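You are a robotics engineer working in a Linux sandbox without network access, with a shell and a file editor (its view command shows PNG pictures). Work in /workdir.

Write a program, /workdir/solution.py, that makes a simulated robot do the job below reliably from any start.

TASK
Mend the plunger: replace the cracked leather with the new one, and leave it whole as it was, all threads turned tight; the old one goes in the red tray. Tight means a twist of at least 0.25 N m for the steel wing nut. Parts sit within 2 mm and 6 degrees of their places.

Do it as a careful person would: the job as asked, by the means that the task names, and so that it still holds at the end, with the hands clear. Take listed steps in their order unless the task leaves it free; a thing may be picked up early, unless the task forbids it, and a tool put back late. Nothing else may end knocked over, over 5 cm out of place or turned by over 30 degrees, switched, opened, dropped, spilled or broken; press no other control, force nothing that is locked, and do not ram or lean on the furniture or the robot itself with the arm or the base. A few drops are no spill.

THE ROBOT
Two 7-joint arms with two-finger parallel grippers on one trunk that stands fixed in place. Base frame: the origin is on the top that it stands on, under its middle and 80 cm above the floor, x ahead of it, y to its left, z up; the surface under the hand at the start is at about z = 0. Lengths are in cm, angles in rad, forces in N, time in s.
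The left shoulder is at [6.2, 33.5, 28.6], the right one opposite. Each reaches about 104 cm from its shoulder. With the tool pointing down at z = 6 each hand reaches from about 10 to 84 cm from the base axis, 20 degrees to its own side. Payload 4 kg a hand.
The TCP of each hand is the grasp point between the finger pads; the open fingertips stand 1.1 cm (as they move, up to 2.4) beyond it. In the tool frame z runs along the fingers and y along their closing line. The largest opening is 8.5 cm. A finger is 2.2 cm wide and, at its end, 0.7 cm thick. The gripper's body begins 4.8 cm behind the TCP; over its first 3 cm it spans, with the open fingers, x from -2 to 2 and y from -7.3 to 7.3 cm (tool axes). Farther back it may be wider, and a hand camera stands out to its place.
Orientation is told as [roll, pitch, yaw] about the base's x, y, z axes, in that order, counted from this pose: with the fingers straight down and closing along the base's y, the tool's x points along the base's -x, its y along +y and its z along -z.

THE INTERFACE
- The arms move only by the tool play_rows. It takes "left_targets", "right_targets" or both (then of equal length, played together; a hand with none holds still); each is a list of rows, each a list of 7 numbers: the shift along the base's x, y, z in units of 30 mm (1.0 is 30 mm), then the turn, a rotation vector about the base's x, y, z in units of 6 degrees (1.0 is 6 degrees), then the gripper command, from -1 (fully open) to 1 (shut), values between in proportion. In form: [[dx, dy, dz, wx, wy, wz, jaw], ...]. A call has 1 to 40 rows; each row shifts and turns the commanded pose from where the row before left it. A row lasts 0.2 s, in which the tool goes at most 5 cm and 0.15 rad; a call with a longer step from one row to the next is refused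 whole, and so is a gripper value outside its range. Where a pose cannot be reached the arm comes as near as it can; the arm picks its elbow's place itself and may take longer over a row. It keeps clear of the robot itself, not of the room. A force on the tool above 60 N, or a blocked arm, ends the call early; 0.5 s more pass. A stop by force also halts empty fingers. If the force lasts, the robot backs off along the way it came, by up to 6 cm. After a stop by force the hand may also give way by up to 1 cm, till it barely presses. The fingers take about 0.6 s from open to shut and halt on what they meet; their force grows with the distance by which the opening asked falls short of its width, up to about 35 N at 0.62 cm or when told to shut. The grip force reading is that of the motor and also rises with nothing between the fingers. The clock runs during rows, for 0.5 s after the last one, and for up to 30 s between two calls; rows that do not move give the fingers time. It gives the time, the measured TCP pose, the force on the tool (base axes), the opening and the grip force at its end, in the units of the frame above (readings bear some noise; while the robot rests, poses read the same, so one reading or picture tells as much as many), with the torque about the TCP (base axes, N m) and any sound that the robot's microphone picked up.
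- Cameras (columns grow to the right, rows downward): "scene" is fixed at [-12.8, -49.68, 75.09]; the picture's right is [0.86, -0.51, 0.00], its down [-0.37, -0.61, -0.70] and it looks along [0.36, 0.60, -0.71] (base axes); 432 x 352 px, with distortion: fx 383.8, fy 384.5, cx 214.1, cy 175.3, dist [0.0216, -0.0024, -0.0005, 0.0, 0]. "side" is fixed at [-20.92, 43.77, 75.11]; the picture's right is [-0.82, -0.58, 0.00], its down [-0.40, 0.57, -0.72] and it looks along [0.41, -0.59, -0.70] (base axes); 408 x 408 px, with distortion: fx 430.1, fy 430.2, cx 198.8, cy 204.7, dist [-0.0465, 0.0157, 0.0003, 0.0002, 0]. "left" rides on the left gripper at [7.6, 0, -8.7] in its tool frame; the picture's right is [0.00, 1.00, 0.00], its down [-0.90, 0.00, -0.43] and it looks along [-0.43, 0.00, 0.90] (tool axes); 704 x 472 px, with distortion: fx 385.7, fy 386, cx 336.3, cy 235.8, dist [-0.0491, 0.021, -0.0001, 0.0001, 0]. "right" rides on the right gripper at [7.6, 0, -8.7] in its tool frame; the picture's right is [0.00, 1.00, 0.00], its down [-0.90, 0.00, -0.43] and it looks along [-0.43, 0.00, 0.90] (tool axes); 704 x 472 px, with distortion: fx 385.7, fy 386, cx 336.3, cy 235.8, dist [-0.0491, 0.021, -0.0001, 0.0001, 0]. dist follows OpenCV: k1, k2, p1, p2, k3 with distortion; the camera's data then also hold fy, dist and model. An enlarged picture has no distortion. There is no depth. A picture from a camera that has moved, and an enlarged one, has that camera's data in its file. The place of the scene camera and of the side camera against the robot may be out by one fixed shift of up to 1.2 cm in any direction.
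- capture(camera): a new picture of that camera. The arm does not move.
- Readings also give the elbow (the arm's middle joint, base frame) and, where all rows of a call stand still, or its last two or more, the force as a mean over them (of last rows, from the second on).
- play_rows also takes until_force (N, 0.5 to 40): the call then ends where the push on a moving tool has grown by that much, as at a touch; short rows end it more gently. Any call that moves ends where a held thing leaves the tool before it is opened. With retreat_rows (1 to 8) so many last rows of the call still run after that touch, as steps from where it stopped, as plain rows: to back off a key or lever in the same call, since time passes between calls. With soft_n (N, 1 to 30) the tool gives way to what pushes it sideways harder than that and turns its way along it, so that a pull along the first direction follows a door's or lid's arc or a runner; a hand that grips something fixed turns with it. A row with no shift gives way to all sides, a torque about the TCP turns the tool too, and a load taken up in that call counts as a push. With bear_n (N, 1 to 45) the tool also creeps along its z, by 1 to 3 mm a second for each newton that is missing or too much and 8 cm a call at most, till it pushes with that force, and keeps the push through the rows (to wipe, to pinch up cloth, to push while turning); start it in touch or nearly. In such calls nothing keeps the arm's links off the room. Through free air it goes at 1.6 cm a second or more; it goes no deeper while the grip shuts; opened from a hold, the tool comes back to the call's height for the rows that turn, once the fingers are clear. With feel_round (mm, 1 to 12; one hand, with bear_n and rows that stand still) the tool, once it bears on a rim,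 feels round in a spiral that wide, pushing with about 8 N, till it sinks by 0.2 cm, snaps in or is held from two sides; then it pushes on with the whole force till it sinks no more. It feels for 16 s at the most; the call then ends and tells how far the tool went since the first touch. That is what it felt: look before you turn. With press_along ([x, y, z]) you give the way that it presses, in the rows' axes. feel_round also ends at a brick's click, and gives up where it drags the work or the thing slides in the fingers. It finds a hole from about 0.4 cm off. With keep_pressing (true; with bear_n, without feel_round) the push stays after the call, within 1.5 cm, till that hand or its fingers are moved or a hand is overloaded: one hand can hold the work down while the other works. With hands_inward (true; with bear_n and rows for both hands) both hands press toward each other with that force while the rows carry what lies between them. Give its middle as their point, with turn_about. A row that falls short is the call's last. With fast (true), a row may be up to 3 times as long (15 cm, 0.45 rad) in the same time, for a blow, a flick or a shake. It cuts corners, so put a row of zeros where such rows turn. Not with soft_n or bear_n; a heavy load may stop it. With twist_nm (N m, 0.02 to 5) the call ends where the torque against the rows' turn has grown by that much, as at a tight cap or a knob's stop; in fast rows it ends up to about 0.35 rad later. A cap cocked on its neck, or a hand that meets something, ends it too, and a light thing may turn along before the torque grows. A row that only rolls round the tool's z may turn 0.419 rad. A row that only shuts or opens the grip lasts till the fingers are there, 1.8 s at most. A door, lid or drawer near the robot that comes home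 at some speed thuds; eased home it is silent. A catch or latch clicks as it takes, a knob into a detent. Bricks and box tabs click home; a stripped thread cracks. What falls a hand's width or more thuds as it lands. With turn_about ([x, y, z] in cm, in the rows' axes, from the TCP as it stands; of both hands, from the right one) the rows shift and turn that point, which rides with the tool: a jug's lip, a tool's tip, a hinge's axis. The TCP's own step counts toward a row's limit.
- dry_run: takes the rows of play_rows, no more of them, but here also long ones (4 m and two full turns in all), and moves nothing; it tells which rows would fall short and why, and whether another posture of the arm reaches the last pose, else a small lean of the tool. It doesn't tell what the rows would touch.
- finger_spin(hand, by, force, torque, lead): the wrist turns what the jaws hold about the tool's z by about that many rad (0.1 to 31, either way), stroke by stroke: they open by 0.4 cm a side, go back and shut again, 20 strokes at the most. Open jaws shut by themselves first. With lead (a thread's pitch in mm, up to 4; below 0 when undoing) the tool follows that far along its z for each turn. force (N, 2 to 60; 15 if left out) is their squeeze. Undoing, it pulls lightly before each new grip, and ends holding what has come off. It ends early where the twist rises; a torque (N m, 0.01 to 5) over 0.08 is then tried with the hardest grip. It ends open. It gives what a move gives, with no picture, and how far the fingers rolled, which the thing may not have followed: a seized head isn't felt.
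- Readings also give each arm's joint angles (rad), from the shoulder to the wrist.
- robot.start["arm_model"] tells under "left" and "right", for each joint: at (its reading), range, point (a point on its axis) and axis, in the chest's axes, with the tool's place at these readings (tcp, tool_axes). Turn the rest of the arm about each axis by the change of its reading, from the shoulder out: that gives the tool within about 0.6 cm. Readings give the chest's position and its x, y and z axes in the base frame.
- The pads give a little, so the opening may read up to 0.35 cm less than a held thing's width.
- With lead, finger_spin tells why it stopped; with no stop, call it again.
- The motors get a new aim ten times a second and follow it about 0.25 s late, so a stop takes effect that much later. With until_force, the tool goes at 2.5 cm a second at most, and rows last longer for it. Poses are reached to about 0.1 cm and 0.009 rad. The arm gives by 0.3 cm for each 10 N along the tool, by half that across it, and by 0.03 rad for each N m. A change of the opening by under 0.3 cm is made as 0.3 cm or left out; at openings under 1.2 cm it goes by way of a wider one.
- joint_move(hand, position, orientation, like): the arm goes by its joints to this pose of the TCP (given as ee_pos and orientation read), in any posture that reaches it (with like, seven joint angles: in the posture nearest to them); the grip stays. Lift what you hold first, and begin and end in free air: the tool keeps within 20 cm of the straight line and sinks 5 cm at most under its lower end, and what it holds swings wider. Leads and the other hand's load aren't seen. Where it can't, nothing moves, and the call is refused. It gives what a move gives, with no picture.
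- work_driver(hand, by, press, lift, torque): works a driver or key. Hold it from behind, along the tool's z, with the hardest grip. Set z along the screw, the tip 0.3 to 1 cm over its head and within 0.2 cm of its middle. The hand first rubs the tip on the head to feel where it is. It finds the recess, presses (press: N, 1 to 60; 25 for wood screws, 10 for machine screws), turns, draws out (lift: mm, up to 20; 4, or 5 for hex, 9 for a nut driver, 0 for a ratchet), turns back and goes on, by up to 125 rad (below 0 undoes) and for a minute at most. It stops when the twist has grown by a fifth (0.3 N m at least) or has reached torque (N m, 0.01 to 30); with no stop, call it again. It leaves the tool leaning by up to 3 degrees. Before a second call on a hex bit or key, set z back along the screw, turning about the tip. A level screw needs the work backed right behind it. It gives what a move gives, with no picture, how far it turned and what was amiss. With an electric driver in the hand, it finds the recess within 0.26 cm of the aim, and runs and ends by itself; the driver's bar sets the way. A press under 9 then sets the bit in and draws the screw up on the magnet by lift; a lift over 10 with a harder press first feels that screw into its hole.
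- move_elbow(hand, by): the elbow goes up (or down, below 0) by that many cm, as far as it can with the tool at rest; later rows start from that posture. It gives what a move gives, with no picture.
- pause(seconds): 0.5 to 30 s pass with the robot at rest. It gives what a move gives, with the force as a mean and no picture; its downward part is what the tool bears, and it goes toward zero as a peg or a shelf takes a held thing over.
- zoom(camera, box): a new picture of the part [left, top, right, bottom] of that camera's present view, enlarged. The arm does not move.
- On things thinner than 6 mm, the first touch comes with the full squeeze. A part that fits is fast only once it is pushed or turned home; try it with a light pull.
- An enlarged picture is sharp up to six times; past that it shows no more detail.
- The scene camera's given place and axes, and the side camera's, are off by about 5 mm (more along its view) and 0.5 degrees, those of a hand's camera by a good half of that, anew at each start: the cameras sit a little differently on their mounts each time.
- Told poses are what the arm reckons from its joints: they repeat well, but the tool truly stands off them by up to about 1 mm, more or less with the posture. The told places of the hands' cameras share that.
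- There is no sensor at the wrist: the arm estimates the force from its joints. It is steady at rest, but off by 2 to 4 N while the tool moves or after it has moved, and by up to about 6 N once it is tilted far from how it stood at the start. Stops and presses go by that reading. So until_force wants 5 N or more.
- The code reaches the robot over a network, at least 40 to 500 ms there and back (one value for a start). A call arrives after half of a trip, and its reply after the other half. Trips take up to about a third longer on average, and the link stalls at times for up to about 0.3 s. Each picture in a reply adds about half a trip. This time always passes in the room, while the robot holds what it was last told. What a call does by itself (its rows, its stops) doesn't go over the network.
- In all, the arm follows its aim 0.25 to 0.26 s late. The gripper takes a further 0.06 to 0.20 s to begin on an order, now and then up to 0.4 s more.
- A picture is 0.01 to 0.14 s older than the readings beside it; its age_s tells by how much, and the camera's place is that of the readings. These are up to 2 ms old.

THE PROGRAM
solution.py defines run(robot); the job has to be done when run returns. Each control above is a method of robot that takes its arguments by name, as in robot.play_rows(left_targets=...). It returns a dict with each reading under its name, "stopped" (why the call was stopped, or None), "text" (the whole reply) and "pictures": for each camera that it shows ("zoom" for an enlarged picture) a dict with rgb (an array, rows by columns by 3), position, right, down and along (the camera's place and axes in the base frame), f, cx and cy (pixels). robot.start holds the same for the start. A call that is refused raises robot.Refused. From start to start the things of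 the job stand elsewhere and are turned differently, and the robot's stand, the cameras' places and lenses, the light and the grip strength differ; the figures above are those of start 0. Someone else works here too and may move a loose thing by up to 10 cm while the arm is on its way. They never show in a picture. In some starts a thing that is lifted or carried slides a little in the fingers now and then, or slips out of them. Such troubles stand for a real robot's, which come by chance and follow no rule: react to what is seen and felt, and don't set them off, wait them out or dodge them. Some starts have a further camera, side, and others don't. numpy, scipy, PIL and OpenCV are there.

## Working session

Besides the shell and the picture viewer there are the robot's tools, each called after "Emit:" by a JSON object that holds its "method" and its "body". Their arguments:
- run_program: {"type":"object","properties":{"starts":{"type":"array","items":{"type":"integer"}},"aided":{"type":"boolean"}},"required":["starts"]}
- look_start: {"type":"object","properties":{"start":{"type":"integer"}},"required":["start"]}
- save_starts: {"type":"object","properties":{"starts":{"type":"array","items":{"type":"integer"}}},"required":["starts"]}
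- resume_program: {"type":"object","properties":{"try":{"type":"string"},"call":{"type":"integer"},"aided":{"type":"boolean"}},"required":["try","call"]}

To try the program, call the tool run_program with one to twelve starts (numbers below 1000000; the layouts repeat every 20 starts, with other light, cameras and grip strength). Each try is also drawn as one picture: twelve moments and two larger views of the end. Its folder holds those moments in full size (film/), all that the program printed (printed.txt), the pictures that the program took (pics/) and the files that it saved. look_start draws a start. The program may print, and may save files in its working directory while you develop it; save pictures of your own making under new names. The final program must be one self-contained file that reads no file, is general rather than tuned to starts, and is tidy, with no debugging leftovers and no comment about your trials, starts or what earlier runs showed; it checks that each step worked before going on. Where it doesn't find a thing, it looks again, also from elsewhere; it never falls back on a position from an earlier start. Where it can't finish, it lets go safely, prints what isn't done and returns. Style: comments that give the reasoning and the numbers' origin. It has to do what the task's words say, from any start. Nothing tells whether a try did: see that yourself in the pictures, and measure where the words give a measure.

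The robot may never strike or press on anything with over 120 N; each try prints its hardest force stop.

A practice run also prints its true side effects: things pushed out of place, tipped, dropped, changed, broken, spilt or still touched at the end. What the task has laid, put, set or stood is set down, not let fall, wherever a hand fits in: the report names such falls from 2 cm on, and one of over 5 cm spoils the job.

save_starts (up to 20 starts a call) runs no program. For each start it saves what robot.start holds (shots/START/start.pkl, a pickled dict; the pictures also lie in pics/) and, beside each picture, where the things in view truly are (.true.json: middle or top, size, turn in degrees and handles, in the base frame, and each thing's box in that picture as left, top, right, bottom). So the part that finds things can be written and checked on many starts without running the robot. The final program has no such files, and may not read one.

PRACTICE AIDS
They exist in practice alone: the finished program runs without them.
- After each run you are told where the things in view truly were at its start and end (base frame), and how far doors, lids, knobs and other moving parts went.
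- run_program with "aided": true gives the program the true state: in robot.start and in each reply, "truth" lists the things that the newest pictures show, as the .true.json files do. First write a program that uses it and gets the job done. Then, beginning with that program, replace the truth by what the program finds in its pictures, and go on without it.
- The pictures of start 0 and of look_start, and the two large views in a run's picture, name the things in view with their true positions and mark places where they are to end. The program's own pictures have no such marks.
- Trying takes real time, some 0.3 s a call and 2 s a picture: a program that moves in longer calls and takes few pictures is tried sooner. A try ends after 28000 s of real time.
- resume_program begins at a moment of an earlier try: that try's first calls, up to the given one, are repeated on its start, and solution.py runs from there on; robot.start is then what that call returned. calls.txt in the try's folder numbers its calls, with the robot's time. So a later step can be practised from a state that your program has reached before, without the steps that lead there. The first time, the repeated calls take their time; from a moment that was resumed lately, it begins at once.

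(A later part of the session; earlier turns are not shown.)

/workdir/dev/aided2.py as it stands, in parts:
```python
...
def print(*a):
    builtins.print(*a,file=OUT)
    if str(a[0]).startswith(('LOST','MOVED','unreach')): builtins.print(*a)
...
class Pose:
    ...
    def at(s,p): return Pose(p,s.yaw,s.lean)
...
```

```bash
cd /workdir && cut -c1-260 runs/012_start3/steps.txt | tail -32; grep -E "INHAND|tighten|snug|insert|stroke1[0-9]" runs/012_start8/steps.txt | cut -c1-220
```

```text
  look calib [('new', [10.6, -15.7, 0.9], -114.0, 0), ('spreader', [14.0, -2.0, 8.1], -90.0, 0), ('nut', [14.0, -2.0, 10.8], -90.0, 0), ('cracked', [14.0, -2.0, 7.1], -90.0, 0), ('tray', [12.5, 13.0, 0.9], -90.0, 0)]
 t22.8 p[13.99, -2.01, 12.33] err[-0.01 -0.01  0.03] yaw-90.0/-90.0 F[1.7, 1.4, -0.1] Tz-0.1 o6.04 g0.1  
stroke0 t25.7 p[13.98, -2.04, 12.37] err[-0.02 -0.04 -0.31] yaw-29.6/-30.0 F[-1.8, 0.0, -8.9] Tz-0.18 o2.01 g38.2  
  look strokes [('new', [10.6, -15.7, 0.9], -114.0, 0), ('spreader', [14.0, -2.0, 8.1], -90.0, 0), ('nut', [14.0, -2.0, 10.8], -30.0, 0), ('cracked', [14.0, -2.0, 7.1], -90.0, 0), ('tray', [12.5, 13.0, 0.9], -90.0, 0)]
stroke1 t33.7 p[13.93, -1.98, 12.44] err[-0.07  0.02 -0.31] yaw-30.1/-30.0 F[-2.2, 3.1, -9.8] Tz-0.12 o2.01 g37.4  
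stroke2 t41.7 p[13.93, -1.98, 12.5] err[-0.07  0.02 -0.32] yaw-29.5/-30.0 F[-4.0, 1.6, -14.6] Tz-0.09 o2.01 g37.8  
stroke3 t49.3 p[13.93, -1.98, 12.55] err[-0.07  0.02 -0.35] yaw-29.4/-30.0 F[-1.5, 1.5, -15.1] Tz-0.04 o2.01 g38.1  
stroke4 t57.2 p[13.87, -1.96, 12.66] err[-0.13  0.04 -0.31] yaw-29.6/-30.0 F[-2.5, 2.8, -9.2] Tz-0.07 o2.01 g37.7  
stroke5 t64.8 p[13.92, -1.98, 12.75] err[-0.08  0.02 -0.3 ] yaw-29.3/-30.0 F[-2.2, 1.8, -12.3] Tz-0.03 o2.01 g37.8  
stroke6 t72.7 p[13.87, -1.97, 12.85] err[-0.13  0.03 -0.27] yaw-29.8/-30.0 F[-3.8, 3.9, -10.4] Tz-0.02 o2.01 g38.1  
  look strokes [('new', [10.6, -15.7, 0.9], -114.0, 0), ('spreader', [14.0, -2.0, 8.1], -90.0, 0), ('nut', [14.0, -2.0, 11.2], -30.0, 0), ('cracked', [14.0, -2.0, 7.1], -90.0, 0), ('tray', [12.5, 13.0, 0.9], -90.0, 0)]
stroke7 t80.7 p[13.87, -1.96, 12.9] err[-0.13  0.04 -0.3 ] yaw-29.5/-30.0 F[-3.3, 6.3, -12.8] Tz-0.11 o2.01 g37.9  
stroke8 t88.6 p[13.92, -1.96, 12.98] err[-0.08  0.04 -0.29] yaw-29.5/-30.0 F[-0.7, 2.4, -12.8] Tz-0.15 o2.01 g37.3  
stroke9 t96.6 p[13.92, -1.97, 13.09] err[-0.08  0.03 -0.26] yaw-29.7/-30.0 F[-3.0, 2.0, -10.7] Tz-0.2 o2.01 g37.8  
stroke10 t104.4 p[13.89, -1.95, 13.14] err[-0.11  0.05 -0.28] yaw-29.7/-30.0 F[-1.4, 2.2, -13.0] Tz-0.1 o2.01 g37.5  
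stroke11 t112.4 p[13.92, -1.97, 13.24] err[-0.08  0.03 -0.26] yaw-29.4/-30.0 F[-1.5, 3.5, -14.2] Tz-0.39 o2.01 g37.7  
stroke12 t120.5 p[13.97, -1.99, 13.61] err[-0.03  0.01  0.04] yaw-29.6/-30.0 F[-1.9, 3.6, -2.5] Tz-0.08 o2.01 g38.1  
 t121.5 p[14.04, -2.02, 15.11] err[ 0.04 -0.02  0.11] yaw-29.9/-30.0 F[1.1, 3.0, -3.8] Tz-0.09 o2.01 g37.5  
  look held nut [('new', [10.6, -15.7, 0.9], -114.0, 0), ('spreader', [14.0, -2.0, 8.1], -90.0, 0), ('nut', [14.2, -2.1, 13.5], -28.0, 0), ('cracked', [14.0, -2.0, 7.1], -90.0, 0), ('tray', [12.5, 13.0, 0.9], -90.0, 0)]
  INHAND steel wing nut [-0.17  0.01  1.61] tilt 0
spot (np.float64(6.8686291501015235), array([ 22., -10.,   0.]), -180)
 t125.6 p[21.16, -9.16, 15.05] err[0. 0. 0.] yaw-164.0/-164.0 F[0.5, 2.4, -0.2] Tz-0.05 o0.0 g28.2 stopped in row 18 (right hand): the held thing left the tool; the commanded pose is now the measured one ['heard: thud']
LOST
  look lost [('new', [10.6, -15.7, 0.9], -114.0, 0), ('spreader', [14.0, -2.0, 8.1], -90.0, 0), ('nut', [20.5, -8.6, 1.2], -109.0, 0), ('cracked', [14.0, -2.0, 7.1], -90.0, 0), ('tray', [12.5, 13.0, 0.9], -90.0, 0)]
 t126.9 p[21.12, -9.16, 24.1] err[-0.04  0.    0.1 ] yaw-163.9/-164.0 F[2.6, 0.8, -2.9] Tz-0.06 o6.04 g0.0  
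  look lost [('new', [10.6, -15.7, 0.9], -114.0, 0), ('spreader', [14.0, -2.0, 8.1], -90.0, 0), ('nut', [20.5, -8.6, 1.2], -109.0, 0), ('cracked', [14.0, -2.0, 7.1], -90.0, 0), ('tray', [12.5, 13.0, 0.9], -90.0, 0)]
 t128.4 p[22.0, -5.01, 32.0] err[ 0.   -0.01  0.  ] yaw-179.9/-180.0 F[0.5, 2.4, -1.6] Tz-0.04 o6.04 g0.0  
  look survey [('new', [10.6, -15.7, 0.9], -114.0, 0), ('spreader', [14.0, -2.0, 8.1], -90.0, 0), ('nut', [20.5, -8.6, 1.2], -109.0, 0), ('cracked', [14.0, -2.0, 7.1], -90.0, 0), ('tray', [12.5, 13.0, 0.9], -90.0, 0)]
  look lost new leather [('new', [10.6, -15.7, 0.9], -114.0, 0), ('spreader', [14.0, -2.0, 8.1], -90.0, 0), ('nut', [20.5, -8.6, 1.2], -109.0, 0), ('cracked', [14.0, -2.0, 7.1], -90.0, 0), ('tray', [12.5, 13.0, 0.9], -90.0, 0)]
  look lost cracked leather [('new', [10.6, -15.7, 0.9], -114.0, 0), ('spreader', [14.0, -2.0, 8.1], -90.0, 0), ('nut', [20.5, -8.6, 1.2], -109.0, 0), ('cracked', [14.0, -2.0, 7.1], -90.0, 0), ('tray', [12.5, 13.0, 0.9], -90.0, 0)]
  look lost brass spreader [('new', [10.6, -15.7, 0.9], -114.0, 0), ('spreader', [14.0, -2.0, 8.1], -90.0, 0), ('nut', [20.5, -8.6, 1.2], -109.0, 0), ('cracked', [14.0, -2.0, 7.1], -90.0, 0), ('tray', [12.5, 13.0, 0.9], -90.0, 0)]
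  look lost steel wing nut [('new', [10.6, -15.7, 0.9], -114.0, 0), ('spreader', [14.0, -2.0, 8.1], -90.0, 0), ('nut', [20.5, -8.6, 1.2], -109.0, 0), ('cracked', [14.0, -2.0, 7.1], -90.0, 0), ('tray', [12.5, 13.0, 0.9], -90.0, 0)]
stroke10 t100.3 p[8.98, 2.98, 13.1] err[-0.02 -0.02 -0.32] yaw-29.5/-30.0 F[-4.0, 1.6, -12.8] Tz-0.05 o1.83 g26.0  
stroke11 t108.2 p[9.03, 2.96, 13.16] err[ 0.03 -0.04 -0.34] yaw-29.5/-30.0 F[-3.4, 0.4, -11.1] Tz-0.02 o1.83 g25.6  
stroke12 t115.8 p[9.05, 3.0, 13.6] err[0.05 0.   0.03] yaw-29.7/-30.0 F[0.9, -0.2, -0.8] Tz0.0 o1.83 g25.6  
  INHAND steel wing nut [-0.03 -0.01  1.54] tilt 0
  INHAND steel wing nut [0.02 0.01 1.54] tilt 0
  INHAND brass spreader [-0.08 -0.02  2.33] tilt 0
  INHAND brass spreader [-0.11  0.07  2.35] tilt 0
  INHAND cracked leather [-0.13 -0.01  1.41] tilt 0
  INHAND cracked leather [-0.1  -0.04  1.48] tilt 0
  INHAND new leather [ 0.15 -0.03  1.75] tilt 0
  INHAND new leather [ 0.08 -0.09  1.68] tilt 0
insert t182.1 p[9.41, 3.0, 8.69] err[0.03 0.09 0.  ] yaw-179.6/-180.0 F[-0.6, 0.3, -0.4] Tz0.09 o5.26 g13.1 stopped in row 24 (right hand): the force on the tool changed by as much as was asked; the commanded pose now li
  look inserted new leather [('new', [9.0, 3.1, 7.1], 31.0, 0), ('spreader', [19.1, 7.9, 1.5], -30.0, 0), ('nut', [14.1, -7.0, 1.2], -143.0, 0), ('cracked', [7.6, 18.0, 1.3], -60.0, 0), ('tray', [7.5, 18.0, 0.9], -90.0, 
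  INHAND brass spreader [-0.05 -0.05  2.34] tilt 0
  INHAND brass spreader [-0.15 -0.08  2.33] tilt 0
insert t202.5 p[9.17, 2.94, 10.4] err[0.02 0.02 0.  ] yaw-179.7/-180.0 F[-2.4, -1.1, -0.6] Tz0.1 o2.61 g25.9 stopped in row 23 (right hand): the force on the tool changed by as much as was asked; the commanded pose now l
  look inserted brass spreader [('new', [9.0, 3.1, 7.1], 31.0, 0), ('spreader', [9.1, 3.0, 8.1], -90.0, 0), ('nut', [14.1, -7.0, 1.2], -143.0, 0), ('cracked', [7.6, 18.0, 1.3], -60.0, 0), ('tray', [7.5, 18.0, 0.9], -90.0
  INHAND steel wing nut [-0.04 -0.02  1.54] tilt 0
  INHAND steel wing nut [-0.04 -0.03  1.45] tilt 0
insert t219.0 p[8.96, 2.97, 13.18] err[-0.02 -0.08  0.  ] yaw-35.0/-35.0 F[-0.8, -0.8, 1.1] Tz0.05 o1.83 g25.5 stopped in row 7 (right hand): the force on the tool changed by as much as was asked; the commanded pose now 
  look inserted steel wing nut [('new', [9.0, 3.1, 7.1], 31.0, 0), ('spreader', [9.1, 3.0, 8.1], -90.0, 0), ('nut', [9.0, 3.0, 11.7], -58.0, 0), ('cracked', [7.6, 18.0, 1.3], -60.0, 0), ('tray', [7.5, 18.0, 0.9], -90.0, 
tighten0 t223.7 p[9.03, 2.92, 13.08] err[ 0.03 -0.08 -0.12] yaw-209.9/-210.0 F[-3.6, -3.7, -1.2] Tz0.1 o1.83 g26.0  
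tighten1 t232.9 p[9.03, 2.96, 13.12] err[ 0.03 -0.04 -0.01] yaw-210.0/-210.0 F[-2.2, -3.0, -0.6] Tz0.17 o1.83 g26.0  
tighten2 t242.1 p[9.03, 2.97, 13.09] err[ 0.03 -0.03  0.03] yaw-209.8/-210.0 F[-4.3, -1.8, -0.9] Tz0.09 o1.83 g25.9  
tighten3 t252.3 p[9.04, 2.96, 13.06] err[ 0.04 -0.04  0.08] yaw-209.8/-210.0 F[-1.6, -1.2, -3.9] Tz0.03 o1.83 g25.8  
tighten4 t262.9 p[9.01, 2.98, 13.18] err[ 0.01 -0.02  0.27] yaw-209.8/-210.0 F[-0.1, -0.1, -1.0] Tz0.07 o1.83 g26.1  
tighten5 t276.4 p[9.02, 2.97, 13.11] err[ 0.02 -0.03  0.28] yaw-209.6/-210.0 F[-1.1, 0.2, -0.2] Tz-0.05 o1.83 g25.7  
tighten6 t286.3 p[9.02, 2.99, 13.23] err[ 0.02 -0.01  0.47] yaw-209.9/-210.0 F[-3.4, -2.0, 1.3] Tz-0.01 o1.83 g26.0  
tighten7 t296.7 p[9.04, 2.98, 13.18] err[ 0.04 -0.02  0.5 ] yaw-210.0/-210.0 F[-4.5, -2.3, 1.9] Tz0.07 o1.83 g25.7  
tighten8 t306.6 p[8.99, 3.01, 13.07] err[-0.01  0.01  0.46] yaw-209.8/-210.0 F[-2.5, -3.0, 0.4] Tz0.0 o1.83 g26.2  
tighten9 t319.0 p[9.0, 2.99, 13.09] err[ 0.   -0.01  0.56] yaw-209.9/-210.0 F[-2.4, -2.9, 1.4] Tz0.06 o1.83 g25.7  
tighten10 t328.7 p[9.02, 2.99, 13.07] err[ 0.02 -0.01  0.61] yaw-210.1/-210.0 F[-3.2, -2.5, 2.2] Tz0.13 o1.83 g25.6  
tighten11 t340.5 p[9.15, 3.06, 13.6] err[0.15 0.06 1.22] yaw-209.7/-210.0 F[1.4, -2.4, 11.6] Tz0.11 o0.39 g21.8  
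tighten12 t348.4 p[8.82, 3.07, 13.6] err[0. 0. 0.] yaw-59.0/-59.0 F[-2.4, -3.0, 3.3] Tz0.02 o0.39 g21.6 stopped in row 5 (right hand): the torque grew by the amount asked; the commanded pose is now the measured one 
snug t349.4 p[8.81, 3.06, 13.6] err[-0.01 -0.01  0.  ] yaw-63.4/-63.0 F[-3.4, -2.7, 1.1] Tz0.05 o0.39 g21.3  
snug t350.4 p[8.79, 3.07, 13.6] err[-0.03  0.    0.  ] yaw-67.4/-67.0 F[-1.7, -1.6, 1.5] Tz0.07 o0.39 g22.2  
snug t351.4 p[8.78, 3.08, 13.6] err[-0.04  0.01  0.  ] yaw-71.2/-71.0 F[-2.6, -1.4, 2.2] Tz0.1 o0.39 g21.6  
snug t352.3 p[8.77, 3.09, 13.61] err[-0.05  0.02  0.01] yaw-75.1/-75.0 F[-4.2, 0.5, 2.0] Tz0.16 o0.39 g22.0  
snug t353.3 p[8.77, 3.08, 13.61] err[-0.05  0.01  0.01] yaw-79.2/-79.0 F[-4.3, -2.8, 2.7] Tz0.22 o0.39 g22.7  
snug t354.3 p[8.75, 3.09, 13.61] err[-0.07  0.02  0.01] yaw-82.9/-83.0 F[-4.1, -2.7, 1.3] Tz0.15 o0.39 g22.3  
snug t355.2 p[8.75, 3.11, 13.61] err[-0.07  0.04  0.01] yaw-87.3/-87.0 F[-5.6, -3.2, 2.2] Tz0.09 o0.39 g21.5  
snug t356.2 p[8.68, 3.13, 13.63] err[-0.14  0.06  0.03] yaw-91.2/-91.0 F[-6.1, -0.7, 1.7] Tz0.17 o0.43 g22.1  
snug t357.2 p[8.64, 3.14, 13.63] err[-0.18  0.07  0.03] yaw-95.2/-95.0 F[-8.5, -1.0, 0.0] Tz0.25 o0.43 g22.0  
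snug t358.2 p[8.55, 3.15, 13.65] err[-0.27  0.08  0.05] yaw-98.9/-99.0 F[-6.3, 0.4, 3.3] Tz0.19 o0.43 g21.7  
snug t359.1 p[8.51, 3.16, 13.64] err[-0.31  0.09  0.04] yaw-103.2/-103.0 F[-6.7, -0.5, 3.9] Tz0.1 o0.43 g22.0  
snug t360.6 p[8.66, 2.9, 13.65] err[0. 0. 0.] yaw-107.4/-107.4 F[-1.6, -2.4, 0.1] Tz0.04 o0.0 g18.7 stopped in row 2 (right hand): the held thing left the tool; the commanded pose is now the measured one 
```

```bash
cd /workdir && cat > dev/vis0.py <<'E'
import numpy as np, cv2, pickle
from scipy.spatial.transform import Rotation
UP=np.array([0,0,1.]); DOWN=np.diag([-1.,1.,-1.])
def turn(v): return Rotation.from_rotvec(v).as_matrix()
def tip(w): return np.sqrt(5.715**2-(w/2-.56)**2)-3.28
def sample(img,uv):
    flat=uv.reshape(-1,2).astype(np.float32); n=len(flat)
    flat=np.pad(flat,((0,-n%1024),(0,0))).reshape(-1,1024,2)
    out=cv2.remap(img,flat,None,cv2.INTER_LINEAR)
    return out.reshape(-1,*img.shape[2:])[:n].reshape(*uv.shape[:-1],*img.shape[2:])
class View:
    def __init__(s,e):
        p=e['pic']; s.rgb=p['rgb']; s.f=p['f']; s.c=np.array([p['cx'],p['cy']]); s.e=e
        s.told_p=np.array(p['position'],float); s.told_R=np.array([p['right'],p['down'],p['along']],float).T
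        s.tp=np.array(e['p']); s.tR=Rotation.from_euler('xyz',e['o']).as_matrix()@DOWN; s.w=e['w']
        s.mount(np.zeros(6)); s.fields={}
        s.lab=cv2.cvtColor(cv2.GaussianBlur(s.rgb.astype(np.float32)/255,(0,0),1.),cv2.COLOR_RGB2Lab)
        gy,gx=np.gradient(s.lab,axis=(0,1))
        a,b,c=(gx*gx).sum(2),(gy*gy).sum(2),(gx*gy).sum(2)
        mag=np.sqrt(np.hypot(a-b,2*c)); th=.5*np.arctan2(2*c,a-b)
        uv=np.dstack(np.meshgrid(np.arange(mag.shape[1]),np.arange(mag.shape[0]))).astype(np.float32)
        n=np.dstack([np.cos(th),np.sin(th)])
        hi,lo=sample(mag,uv+n),sample(mag,uv-n)
        floor=np.median(mag)
        ridge=(mag>hi)&(mag>=lo)&(mag>1.5*floor)
        m=mag[ridge]; off=.5*(hi-lo)[ridge]/(2*m-hi[ridge]-lo[ridge])
        s.edge=uv[ridge]+off[:,None]*n[ridge]; s.floor=floor
        w=m*m/(m*m+(3*floor)**2)
        s.dirs=w[:,None]*np.c_[np.cos(2*th[ridge]),np.sin(2*th[ridge])]
        s.thin=np.zeros((*mag.shape,2),np.float32)
        i=np.floor(s.edge).astype(int); fr=s.edge-i
        for du in (0,1):
            for dv in (0,1):
                k=np.abs(1-du-fr[:,0])*np.abs(1-dv-fr[:,1])
                np.add.at(s.thin,(np.clip(i[:,1]+dv,0,mag.shape[0]-1),np.clip(i[:,0]+du,0,mag.shape[1]-1)),s.dirs*k[:,None])
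    def mount(s,m):
        s.p=s.told_p+s.told_R@m[:3]; s.R=s.told_R@turn(m[3:])
    def project(s,P):
        q=(P-s.p)@s.R; return s.c+s.f*q[...,:2]/np.maximum(q[...,2:],1)
    def field(s,sig):
        if sig not in s.fields: s.fields[sig]=cv2.GaussianBlur(s.thin,(0,0),sig)*np.float32(np.sqrt(2*np.pi*(sig*sig+.17)))
        return s.fields[sig]
    def outline(s,P,T):
        uv=s.project(P); t=s.project(P+.01*T)-uv; t/=np.linalg.norm(t,axis=-1,keepdims=True)+1e-12
        return uv,np.stack([-t[...,1],t[...,0]],-1)
    def support(s,uv,n,sig):
        F=sample(s.field(sig),uv)
        return F[...,0]*(n[...,0]**2-n[...,1]**2)+F[...,1]*2*n[...,0]*n[...,1]
    def fingers(s,P):
        c=(s.p-s.tp)@s.tR; d=(P-s.p)@s.tR; hid=np.zeros(P.shape[:-1],bool); end=tip(s.w)
        for x in (1.15,.4,-.4,-1.15):
            t=(x-c[0])/np.minimum(d[...,0],-1e-6); y=np.abs(c[1]+t*d[...,1])-s.w/2; back=end-(c[2]+t*d[...,2])
            hid|=(t<1)&(back>-.1)&(y>-.05)&(y<.85+.45*back)
        return hid
def circle(r,z,n=None):
    n=n or int(24+14*r); a=np.arange(n)*2*np.pi/n
    return np.c_[r*np.cos(a),r*np.sin(a),np.full(n,z)],np.c_[-np.sin(a),np.cos(a),0*a]
def load(run): return pickle.load(open(f'/workdir/runs/{run}/log.pkl','rb'))
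E
python - <<'E'
import sys; sys.path.insert(0,'dev')
from vis0 import *
import time
L=load('012_start8')
print(L[3]['pic']['position'],L[3]['pic']['right'],L[3]['pic']['cx'],L[3]['pic']['f'])
for i,e in enumerate(L): print(i,e['tag'],end='; ')
ims=[]
for i in (0,4,9,26):
    t=time.time(); v=View(L[i]); print(time.time()-t,v.floor)
    im=v.rgb[...,::-1].copy()
    uv=np.dstack(np.meshgrid(np.arange(704),np.arange(im.shape[0]))); P=v.p+40*np.dstack([(uv-v.c)/v.f,np.ones(uv.shape[:2])])@v.R.T
    m=v.fingers(P); im[m]=im[m]*.6+np.array([0,100,0])
    ed=np.clip(np.linalg.norm(v.field(.7),axis=2)*255,0,255).astype(np.uint8)
    ims.append(np.hstack([im,np.dstack([ed]*3)]))
cv2.imwrite('pics/m1.png',np.vstack(ims))
E
```

```text
[15.59 -0.72 24.18] [-0.497  -0.8677  0.0023] 359.3 993.4
0 survey; 1 survey; 2 calib; 3 calib; 4 calib; 5 calib; 6 calib; 7 strokes; 8 strokes; 9 held nut; 10 held nut; 11 parked nut; 12 rod spreader; 13 held spreader; 14 held spreader; 15 parked spreader; 16 rod old; 17 held old; 18 tray; 19 held old; 20 old in tray; 21 rod bare; 22 survey; 23 above new leather; 24 around new leather; 25 held new leather; 26 hover new leather; 27 held new leather; 28 inserted new leather; 29 rod new; 30 above brass spreader; 31 around brass spreader; 32 held brass spreader; 33 hover brass spreader; 34 held brass spreader; 35 inserted brass spreader; 36 rod new spreader; 37 above steel wing nut; 38 around steel wing nut; 39 held steel wing nut; 40 hover steel wing nut; 41 held steel wing nut; 42 inserted steel wing nut; 43 tight; 44 done; 0.18651413917541504 0.6308405
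0.06622767448425293 0.35339302
0.0559847354888916 0.34894922
0.05406451225280762 0.36236647
```

View /workdir/pics/m1.png

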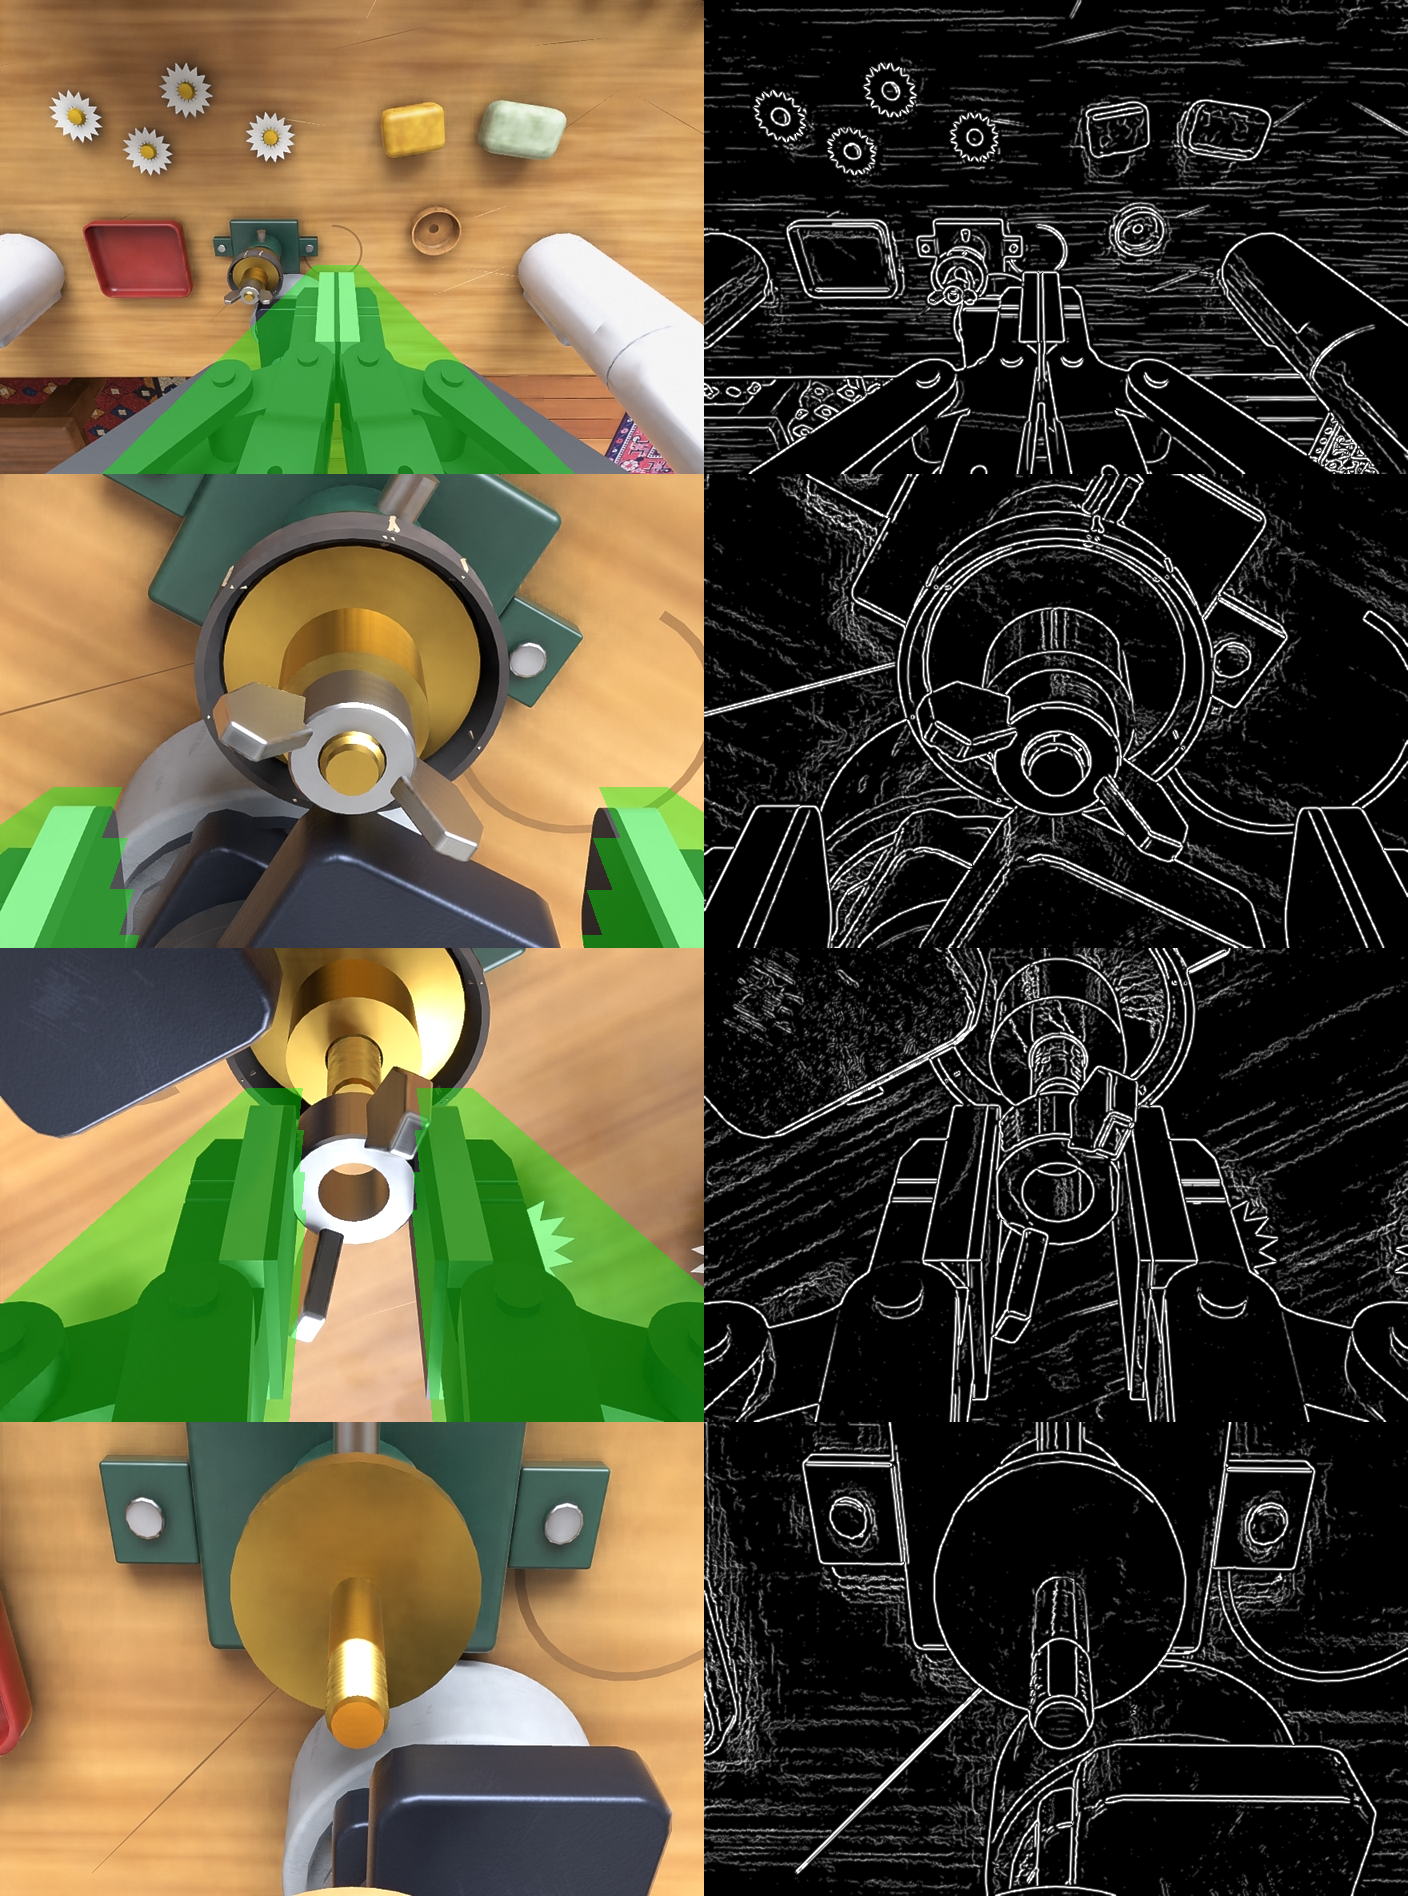

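```bash
cd /workdir && cat >> dev/vis0.py <<'E'
def hidden(eye,P,rings):
    d=eye-P; d/=np.linalg.norm(d,axis=-1,keepdims=True)
    Q=P[:,None]+d[:,None]*np.arange(.06,8,.08)[:,None]; rho=np.hypot(Q[...,0],Q[...,1]); z=Q[...,2]
    h=np.zeros(len(P),bool)
    for a,b,lo,hi in rings: h|=((rho>a+.02)&(rho<b-.02)&(z>lo+.02)&(z<hi-.02)).any(1)
    return h
def refine(model,x0,prior,sigs=(4,2.5,1.5,1),its=5):
    """model(x, masks or None) -> list of (view, uv, n), masks"""
    x=np.array(x0,float); prior=np.array(prior,float)
    for sig in sigs:
        masks=model(x,None)
        for it in range(its):
            base=model(x,masks); J=[]
            for k in range(len(x)):
                e=np.zeros(len(x)); e[k]=1e-4
                J.append(np.concatenate([((b[1]-a[1])*a[2]).sum(1)/1e-4 for a,b in zip(base,model(x+e,masks))]))
            J=np.array(J).T
            w=np.concatenate([v.support(uv,n,sig) for v,uv,n in base]).clip(0)
            g=np.concatenate([v.support(uv+.5*n,n,sig).clip(0)-v.support(uv-.5*n,n,sig).clip(0) for v,uv,n in base])
            H=(J.T*w)@J/sig**2/4+np.diag(prior**-2.)
            x+=np.linalg.solve(H,J.T@g/4-(x-x0)/prior**2)
    return x,w.mean()
E
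cat > dev/dims.py <<'E'
import sys; sys.path.insert(0,'dev')
from vis0 import *
ims=[]
for run,P,idx in (('009_start1',[14,-2,0],[3,4,5,6]),('012_start8',[9,3,0],[2,3,4,5,6]),('012_start3',[14,-2,0],[2,3,4,5,6])):
    L=load(run); V=[View(L[i]) for i in idx]; P=np.array(P,float)
    rings=[(2.6,2.85,6.2,7.9),(0,2.4,6.6,7.0),(0,1.3,7,9.6),(.55,1,9.6,10.9),(0,.45,6,11.25)]
    C=[(2.85,7.9),(2.6,7.9),(2.4,7.0),(1.3,9.6),(1.3,7.0),(1.0,10.9),(.55,10.9),(1.0,9.6)]
    def model(x,masks):
        c=np.array(C)+x[8:].reshape(-1,2)
        pts=[circle(r,z,n=60) for r,z in c]; Q=np.vstack([p[0] for p in pts]); T=np.vstack([p[1] for p in pts]); O=P+[*x[6:8],0]
        for v in V: v.mount(x[:6])
        if masks is None: return [~hidden(v.p-O,Q,rings)&~v.fingers(Q+O) for v in V]
        return [(v,*v.outline(Q[m]+O,T[m])) for v,m in zip(V,masks)]
    pr=[.2,.2,.3,.005,.005,.005,.05,.05]
    x,s=refine(model,np.zeros(24),pr+[1e-4]*16,sigs=(12,8,5,3))
    x1,s=refine(model,x,pr+[.01,.001]+[.1,.1]*7,sigs=(4,3,2,1.5,1),its=8)
    print(run,s.round(2),x[:8].round(3),x1[:8].round(3)); print((np.array(C)+x1[8:].reshape(-1,2)).round(2).tolist())
    for v,uv,n in model(x1,model(x1,None))[1::2]:
        im=v.rgb[:474,:,::-1].copy()
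        for u in uv: cv2.circle(im,(int(u[0]*16),int(u[1]*16)),16,(255,0,255),-1,cv2.LINE_AA,4)
        ims.append(im)
cv2.imwrite('pics/m1.png',np.vstack([np.hstack(ims[i:i+2]) for i in (0,2,4)]))
E
python dev/dims.py
```

```text
009_start1 0.64 [-0.157  0.05  -0.186  0.003 -0.001  0.     0.019  0.005] [-0.134  0.084 -0.102  0.004 -0.003 -0.001  0.018  0.004]
[[2.85, 7.9], [2.67, 7.91], [2.39, 7.38], [1.3, 9.58], [1.28, 7.04], [0.99, 10.83], [0.53, 10.9], [0.99, 9.6]]
012_start8 0.58 [ 0.074 -0.02  -0.194 -0.001  0.001  0.001  0.049 -0.011] [ 0.078 -0.039 -0.094 -0.002  0.001  0.004  0.043 -0.017]
[[2.85, 7.9], [2.67, 7.9], [2.42, 7.24], [1.3, 9.55], [1.27, 7.06], [0.99, 10.77], [0.52, 10.84], [0.99, 9.58]]
012_start3 0.61 [-0.106 -0.042 -0.323  0.009 -0.003 -0.001 -0.024  0.009] [-0.119 -0.027 -0.289  0.009 -0.002 -0.003 -0.024  0.009]
[[2.85, 7.9], [2.67, 7.92], [2.43, 7.24], [1.31, 9.6], [1.27, 7.06], [0.99, 10.83], [0.52, 10.9], [1.01, 9.67]]
```

View /workdir/pics/m1.png

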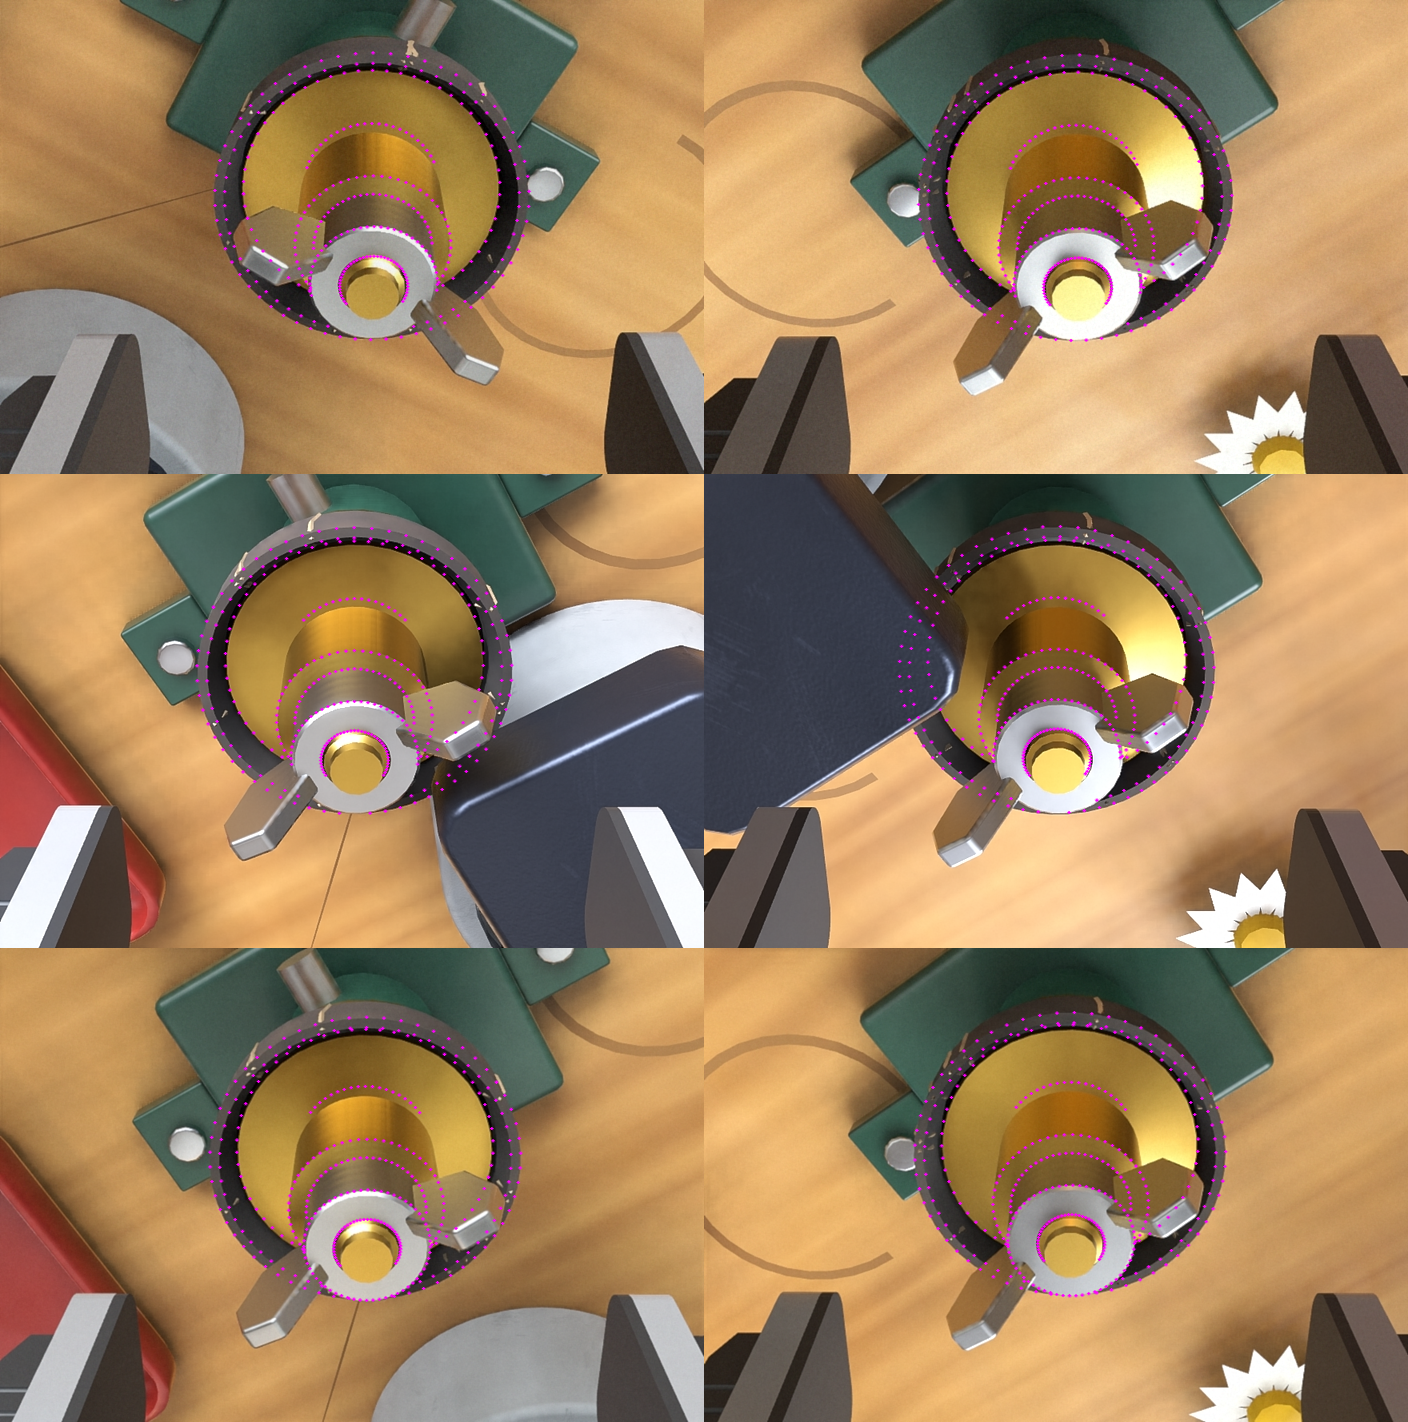

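```bash
cd /workdir && cat > dev/dims2.py <<'E'
import sys; sys.path.insert(0,'dev')
from vis0 import *
from scipy.ndimage import maximum_filter
M={'009_start1':[-0.134,0.084,-0.102,0.004,-0.003,-0.001],'012_start8':[0.078,-0.039,-0.094,-0.002,0.001,0.004]}
def centre(v,O,C,rings):
    pts=[circle(r,z,n=80) for r,z in C]; Q=np.vstack([p[0] for p in pts]); T=np.vstack([p[1] for p in pts]); O=np.array(O,float)
    def model(x,m):
        o=O+[*x,0]
        if m is None: return [~hidden(v.p-o,Q,rings)&~v.fingers(Q+o)]
        return [(v,*v.outline(Q[m[0]]+o,T[m[0]]))]
    x,s=refine(model,np.zeros(2),[.2,.2],sigs=(6,4,2.5,1.5,1)); return O+[*x,0],s
def scan(items,zs,C,rings,name):
    rs=np.arange(.2,3.1,.01); S=np.zeros((len(zs),len(rs)))
    for run,i,O in items:
        e=load(run)[i]; v=View(e); v.mount(np.array(M[run]))
        if isinstance(O,str): O=[t for t in e['truth'] if O in t['name']][0]['centre'][:2]+[0]
        O,s=centre(v,O,C,rings); print('  ',run,i,O.round(2),s.round(2))
        q,T=circle(1,0,n=90)
        P=rs[None,:,None,None]*q+zs[:,None,None,None]*UP+O
        S+=v.support(*v.outline(P,T),1).mean(-1)/len(items)
    pk=np.argwhere((S==maximum_filter(S,(11,11)))&(S>.16))
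    print(name,sorted([(round(float(S[a,b]),2),round(float(rs[b]),2),round(float(zs[a]),2)) for a,b in pk],reverse=True)[:14])
A,B='009_start1','012_start8'
scan([(A,i,'spreader') for i in (16,30,31)]+[(B,i,'spreader') for i in (15,30,31)],np.arange(-.3,3.4,.02),[(1.3,3),(.53,3)],[],'spreader')
scan([(A,i,'nut') for i in (12,36,37)]+[(B,i,'nut') for i in (11,37,38)],np.arange(-.3,2,.02),[(1,1.25),(.52,1.25)],[],'nut')
scan([(A,i,'new') for i in (24,25)]+[(B,i,'new') for i in (23,24)],np.arange(-.3,2,.02),[(2.85,1.7),(2.67,1.7)],[],'leather')
scan([(A,22,[14,-2,0]),(B,21,[9,3,0])],np.arange(5,12,.02),[(2.8,6.2)],[],'bare')
scan([(A,29,[14,-2,0]),(B,29,[9,3,0])],np.arange(5,12,.02),[(2.85,7.9),(2.67,7.9)],[],'rod new')
scan([(A,17,[14,-2,0]),(B,16,[9,3,0])],np.arange(5,12,.02),[(2.85,7.9),(2.67,7.9)],[],'rod old')
E
python dev/dims2.py
```

```text
   009_start1 16 [24.1   3.08  0.  ] 0.52
   009_start1 30 [24.11  3.09  0.  ] 0.68
   009_start1 31 [24.06  3.04  0.  ] 0.79
   012_start8 15 [19.06  7.9   0.  ] 0.62
   012_start8 30 [19.1   7.88  0.  ] 0.75
   012_start8 31 [19.09  7.9   0.  ] 0.79
spreader [(1.02, 0.55, 3.0), (0.81, 2.38, 0.82), (0.76, 1.3, 3.0), (0.45, 1.3, 1.04), (0.36, 2.38, 0.36), (0.21, 2.49, 0.88), (0.2, 2.57, 0.82), (0.2, 2.55, 1.24), (0.19, 2.66, 1.5), (0.16, 2.73, 1.22)]
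   009_start1 12 [22.09 -9.99  0.  ] 0.63
   009_start1 36 [ 22.06 -10.     0.  ] 0.71
   009_start1 37 [22.   -9.99  0.  ] 0.66
   012_start8 11 [14.06 -7.05  0.  ] 0.67
   012_start8 37 [14.07 -7.05  0.  ] 0.75
   012_start8 38 [14.09 -7.09  0.  ] 0.64
nut [(1.02, 0.53, 1.28), (0.75, 0.95, 1.28), (0.3, 1.0, 0.02), (0.3, 0.53, 0.06), (0.24, 0.45, 0.34), (0.19, 0.8, 0.64), (0.19, 0.63, 1.68), (0.19, 0.35, 0.66), (0.17, 1.2, 0.42)]
   009_start1 24 [  2.45 -20.08   0.  ] 0.73
   009_start1 25 [  2.45 -20.23   0.  ] 0.63
   012_start8 23 [ 11.35 -17.04   0.  ] 0.84
   012_start8 24 [ 11.32 -17.05   0.  ] 0.77
leather [(0.96, 0.57, 0.4), (0.8, 2.68, 1.7), (0.76, 2.86, 1.7), (0.49, 2.48, 0.6), (0.42, 2.25, 0.4), (0.35, 2.79, 0.4), (0.32, 2.69, 0.14), (0.27, 0.44, 0.16), (0.26, 2.6, -0.06), (0.25, 2.48, 1.3), (0.2, 0.2, 0.12), (0.19, 2.48, 1.06), (0.17, 2.86, 1.12), (0.16, 2.29, 1.94)]
   009_start1 22 [13.71 -2.    0.  ] 0.18
   012_start8 21 [8.91 3.25 0.  ] 0.2
bare [(0.41, 2.61, 5.4), (0.35, 0.41, 10.68), (0.26, 2.71, 5.14), (0.21, 0.55, 8.64), (0.19, 2.83, 5.66), (0.19, 0.5, 5.42), (0.19, 0.21, 6.94), (0.18, 2.81, 6.24)]
   009_start1 29 [13.97 -2.03  0.  ] 0.84
   012_start8 29 [9.01 3.03 0.  ] 0.83
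rod new [(0.88, 2.67, 7.9), (0.8, 2.85, 7.9), (0.6, 0.4, 11.18), (0.54, 0.58, 6.6), (0.5, 2.84, 6.8), (0.5, 2.72, 8.14), (0.42, 2.52, 6.68), (0.4, 2.41, 6.94), (0.4, 2.27, 6.52), (0.39, 2.79, 7.66), (0.39, 2.73, 6.28), (0.37, 2.87, 7.54), (0.34, 2.97, 7.38), (0.33, 2.61, 5.84)]
   009_start1 17 [14.01 -2.02  0.  ] 0.7
   012_start8 16 [9.03 3.02 0.  ] 0.77
rod old [(0.76, 2.85, 7.9), (0.75, 2.67, 7.9), (0.56, 0.4, 11.24), (0.55, 0.57, 6.58), (0.48, 2.72, 8.14), (0.42, 2.84, 6.84), (0.32, 0.42, 9.0), (0.31, 0.52, 9.26), (0.3, 2.96, 7.38), (0.29, 2.92, 7.2), (0.29, 2.27, 6.54), (0.29, 0.28, 8.66), (0.28, 0.34, 8.8), (0.26, 0.2, 8.48)]
```

```bash
cd /workdir && sed -i '/^scan(/d' dev/dims2.py && cat >> dev/dims2.py <<'E'
scan([(A,22,[14,-2,0]),(B,21,[9,3,0]),(B,26,[9,3,0])],np.arange(5,12,.02),[(2.68,6.2),(.4,11.2)],[],'bare')
scan([(A,13,[14,-2,0]),(B,12,[9,3,0])],np.arange(5,12,.02),[(2.85,7.9),(2.67,7.9)],[],'rod spreader')
# rectified side of the wings, top view of tray and base
def rect(run,i,O,ax,ay,rx,ry,s):
    v=View(load(run)[i]); v.mount(np.array(M[run]))
    X,Y=np.meshgrid(np.arange(*rx,1/s),np.arange(*ry,1/s)[::-1]); P=np.array(O)+X[...,None]*np.array(ax)+Y[...,None]*np.array(ay)
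    im=sample(v.rgb,v.project(P))[...,::-1].copy(); st=.5 if s>60 else 1
    for x in np.arange(np.ceil(rx[0]/st)*st,rx[1],st): cv2.line(im,(int((x-rx[0])*s),0),(int((x-rx[0])*s),2000),(255,0,0),1); cv2.putText(im,'%g'%x,(int((x-rx[0])*s)+2,12),0,.4,(255,255,255))
    for y in np.arange(np.ceil(ry[0]/st)*st,ry[1],st): cv2.line(im,(0,int((ry[1]-y)*s)),(2000,int((ry[1]-y)*s)),(255,0,0),1); cv2.putText(im,'%g'%y,(2,int((ry[1]-y)*s)-2),0,.4,(255,255,255))
    return im
e=load(A)[37]; print([t for t in e['truth'] if 'nut' in t['name']], [t for t in load(A)[21]['truth'] if 'tray' in t['name']])
a=rect(A,37,[22.02+.2,-9.99,0],[0,1,0],[0,0,1],(-2.8,2.8),(-.3,2.9),250)
b=rect(A,21,[12.5,13,1.8],[1,0,0],[0,1,0],(-7,7),(-7,7),50)
c=rect(B,26,[9,3,1.2],[1,0,0],[0,1,0],(-7,7),(-7,7),50)
cv2.imwrite('pics/m1.png',np.vstack([a[:,:1400],np.hstack([b,c])[:,:1400]]))
E
python dev/dims2.py
```

```text
   009_start1 22 [13.99 -2.01  0.  ] 0.56
   012_start8 21 [9.05 2.95 0.  ] 0.56
   012_start8 26 [9.   2.91 0.  ] 0.48
bare [(0.95, 0.4, 11.2), (0.72, 2.5, 6.16), (0.4, 0.51, 9.22), (0.38, 0.44, 9.02), (0.36, 2.51, 5.52), (0.36, 0.28, 8.62), (0.34, 0.5, 6.24), (0.22, 0.24, 9.78), (0.19, 0.51, 6.96), (0.18, 0.24, 9.98), (0.17, 0.62, 6.64), (0.16, 0.32, 5.7)]
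   009_start1 13 [13.98 -2.    0.  ] 0.81
   012_start8 12 [9.02 2.96 0.  ] 0.79
rod spreader [(0.85, 2.39, 7.4), (0.82, 2.67, 7.9), (0.8, 1.3, 9.6), (0.78, 2.85, 7.9), (0.68, 0.4, 11.24), (0.57, 0.5, 9.58), (0.52, 2.47, 7.2), (0.49, 2.72, 8.12), (0.45, 2.84, 6.84), (0.45, 1.3, 7.6), (0.42, 2.79, 6.58), (0.35, 2.96, 7.38), (0.34, 3.0, 7.6), (0.33, 2.79, 7.68)]
[{'name': 'steel wing nut', 'centre': [22.0, -10.0, 1.2], 'size': [4.6, 2.0, 2.4], 'yaw': -89.0, 'tilt': 0, 'foot_top_z': [0.0, 2.4]}, {'name': 'nutcracker lever', 'centre': [53.8, 54.0, 20.8], 'handles': [[53.4, 54.0, 30.6]], 'moves': 'turns', 'axis': [0.0, -1.0, 0.0], 'pivot': [55.0, 54.0, 5.6], 'now': 0.0, 'shut_open': [0.0, 93.0]}] [{'name': 'scrap tray', 'top': [12.5, 13.0, 0.4], 'size': [10.4, 9.4], 'yaw': -90.0}, {'name': 'red tray', 'centre': [12.5, 13.0, 0.9], 'size': [11.0, 10.0, 1.8], 'yaw': -90.0, 'tilt': 0, 'foot_top_z': [0.0, 1.8]}]
```

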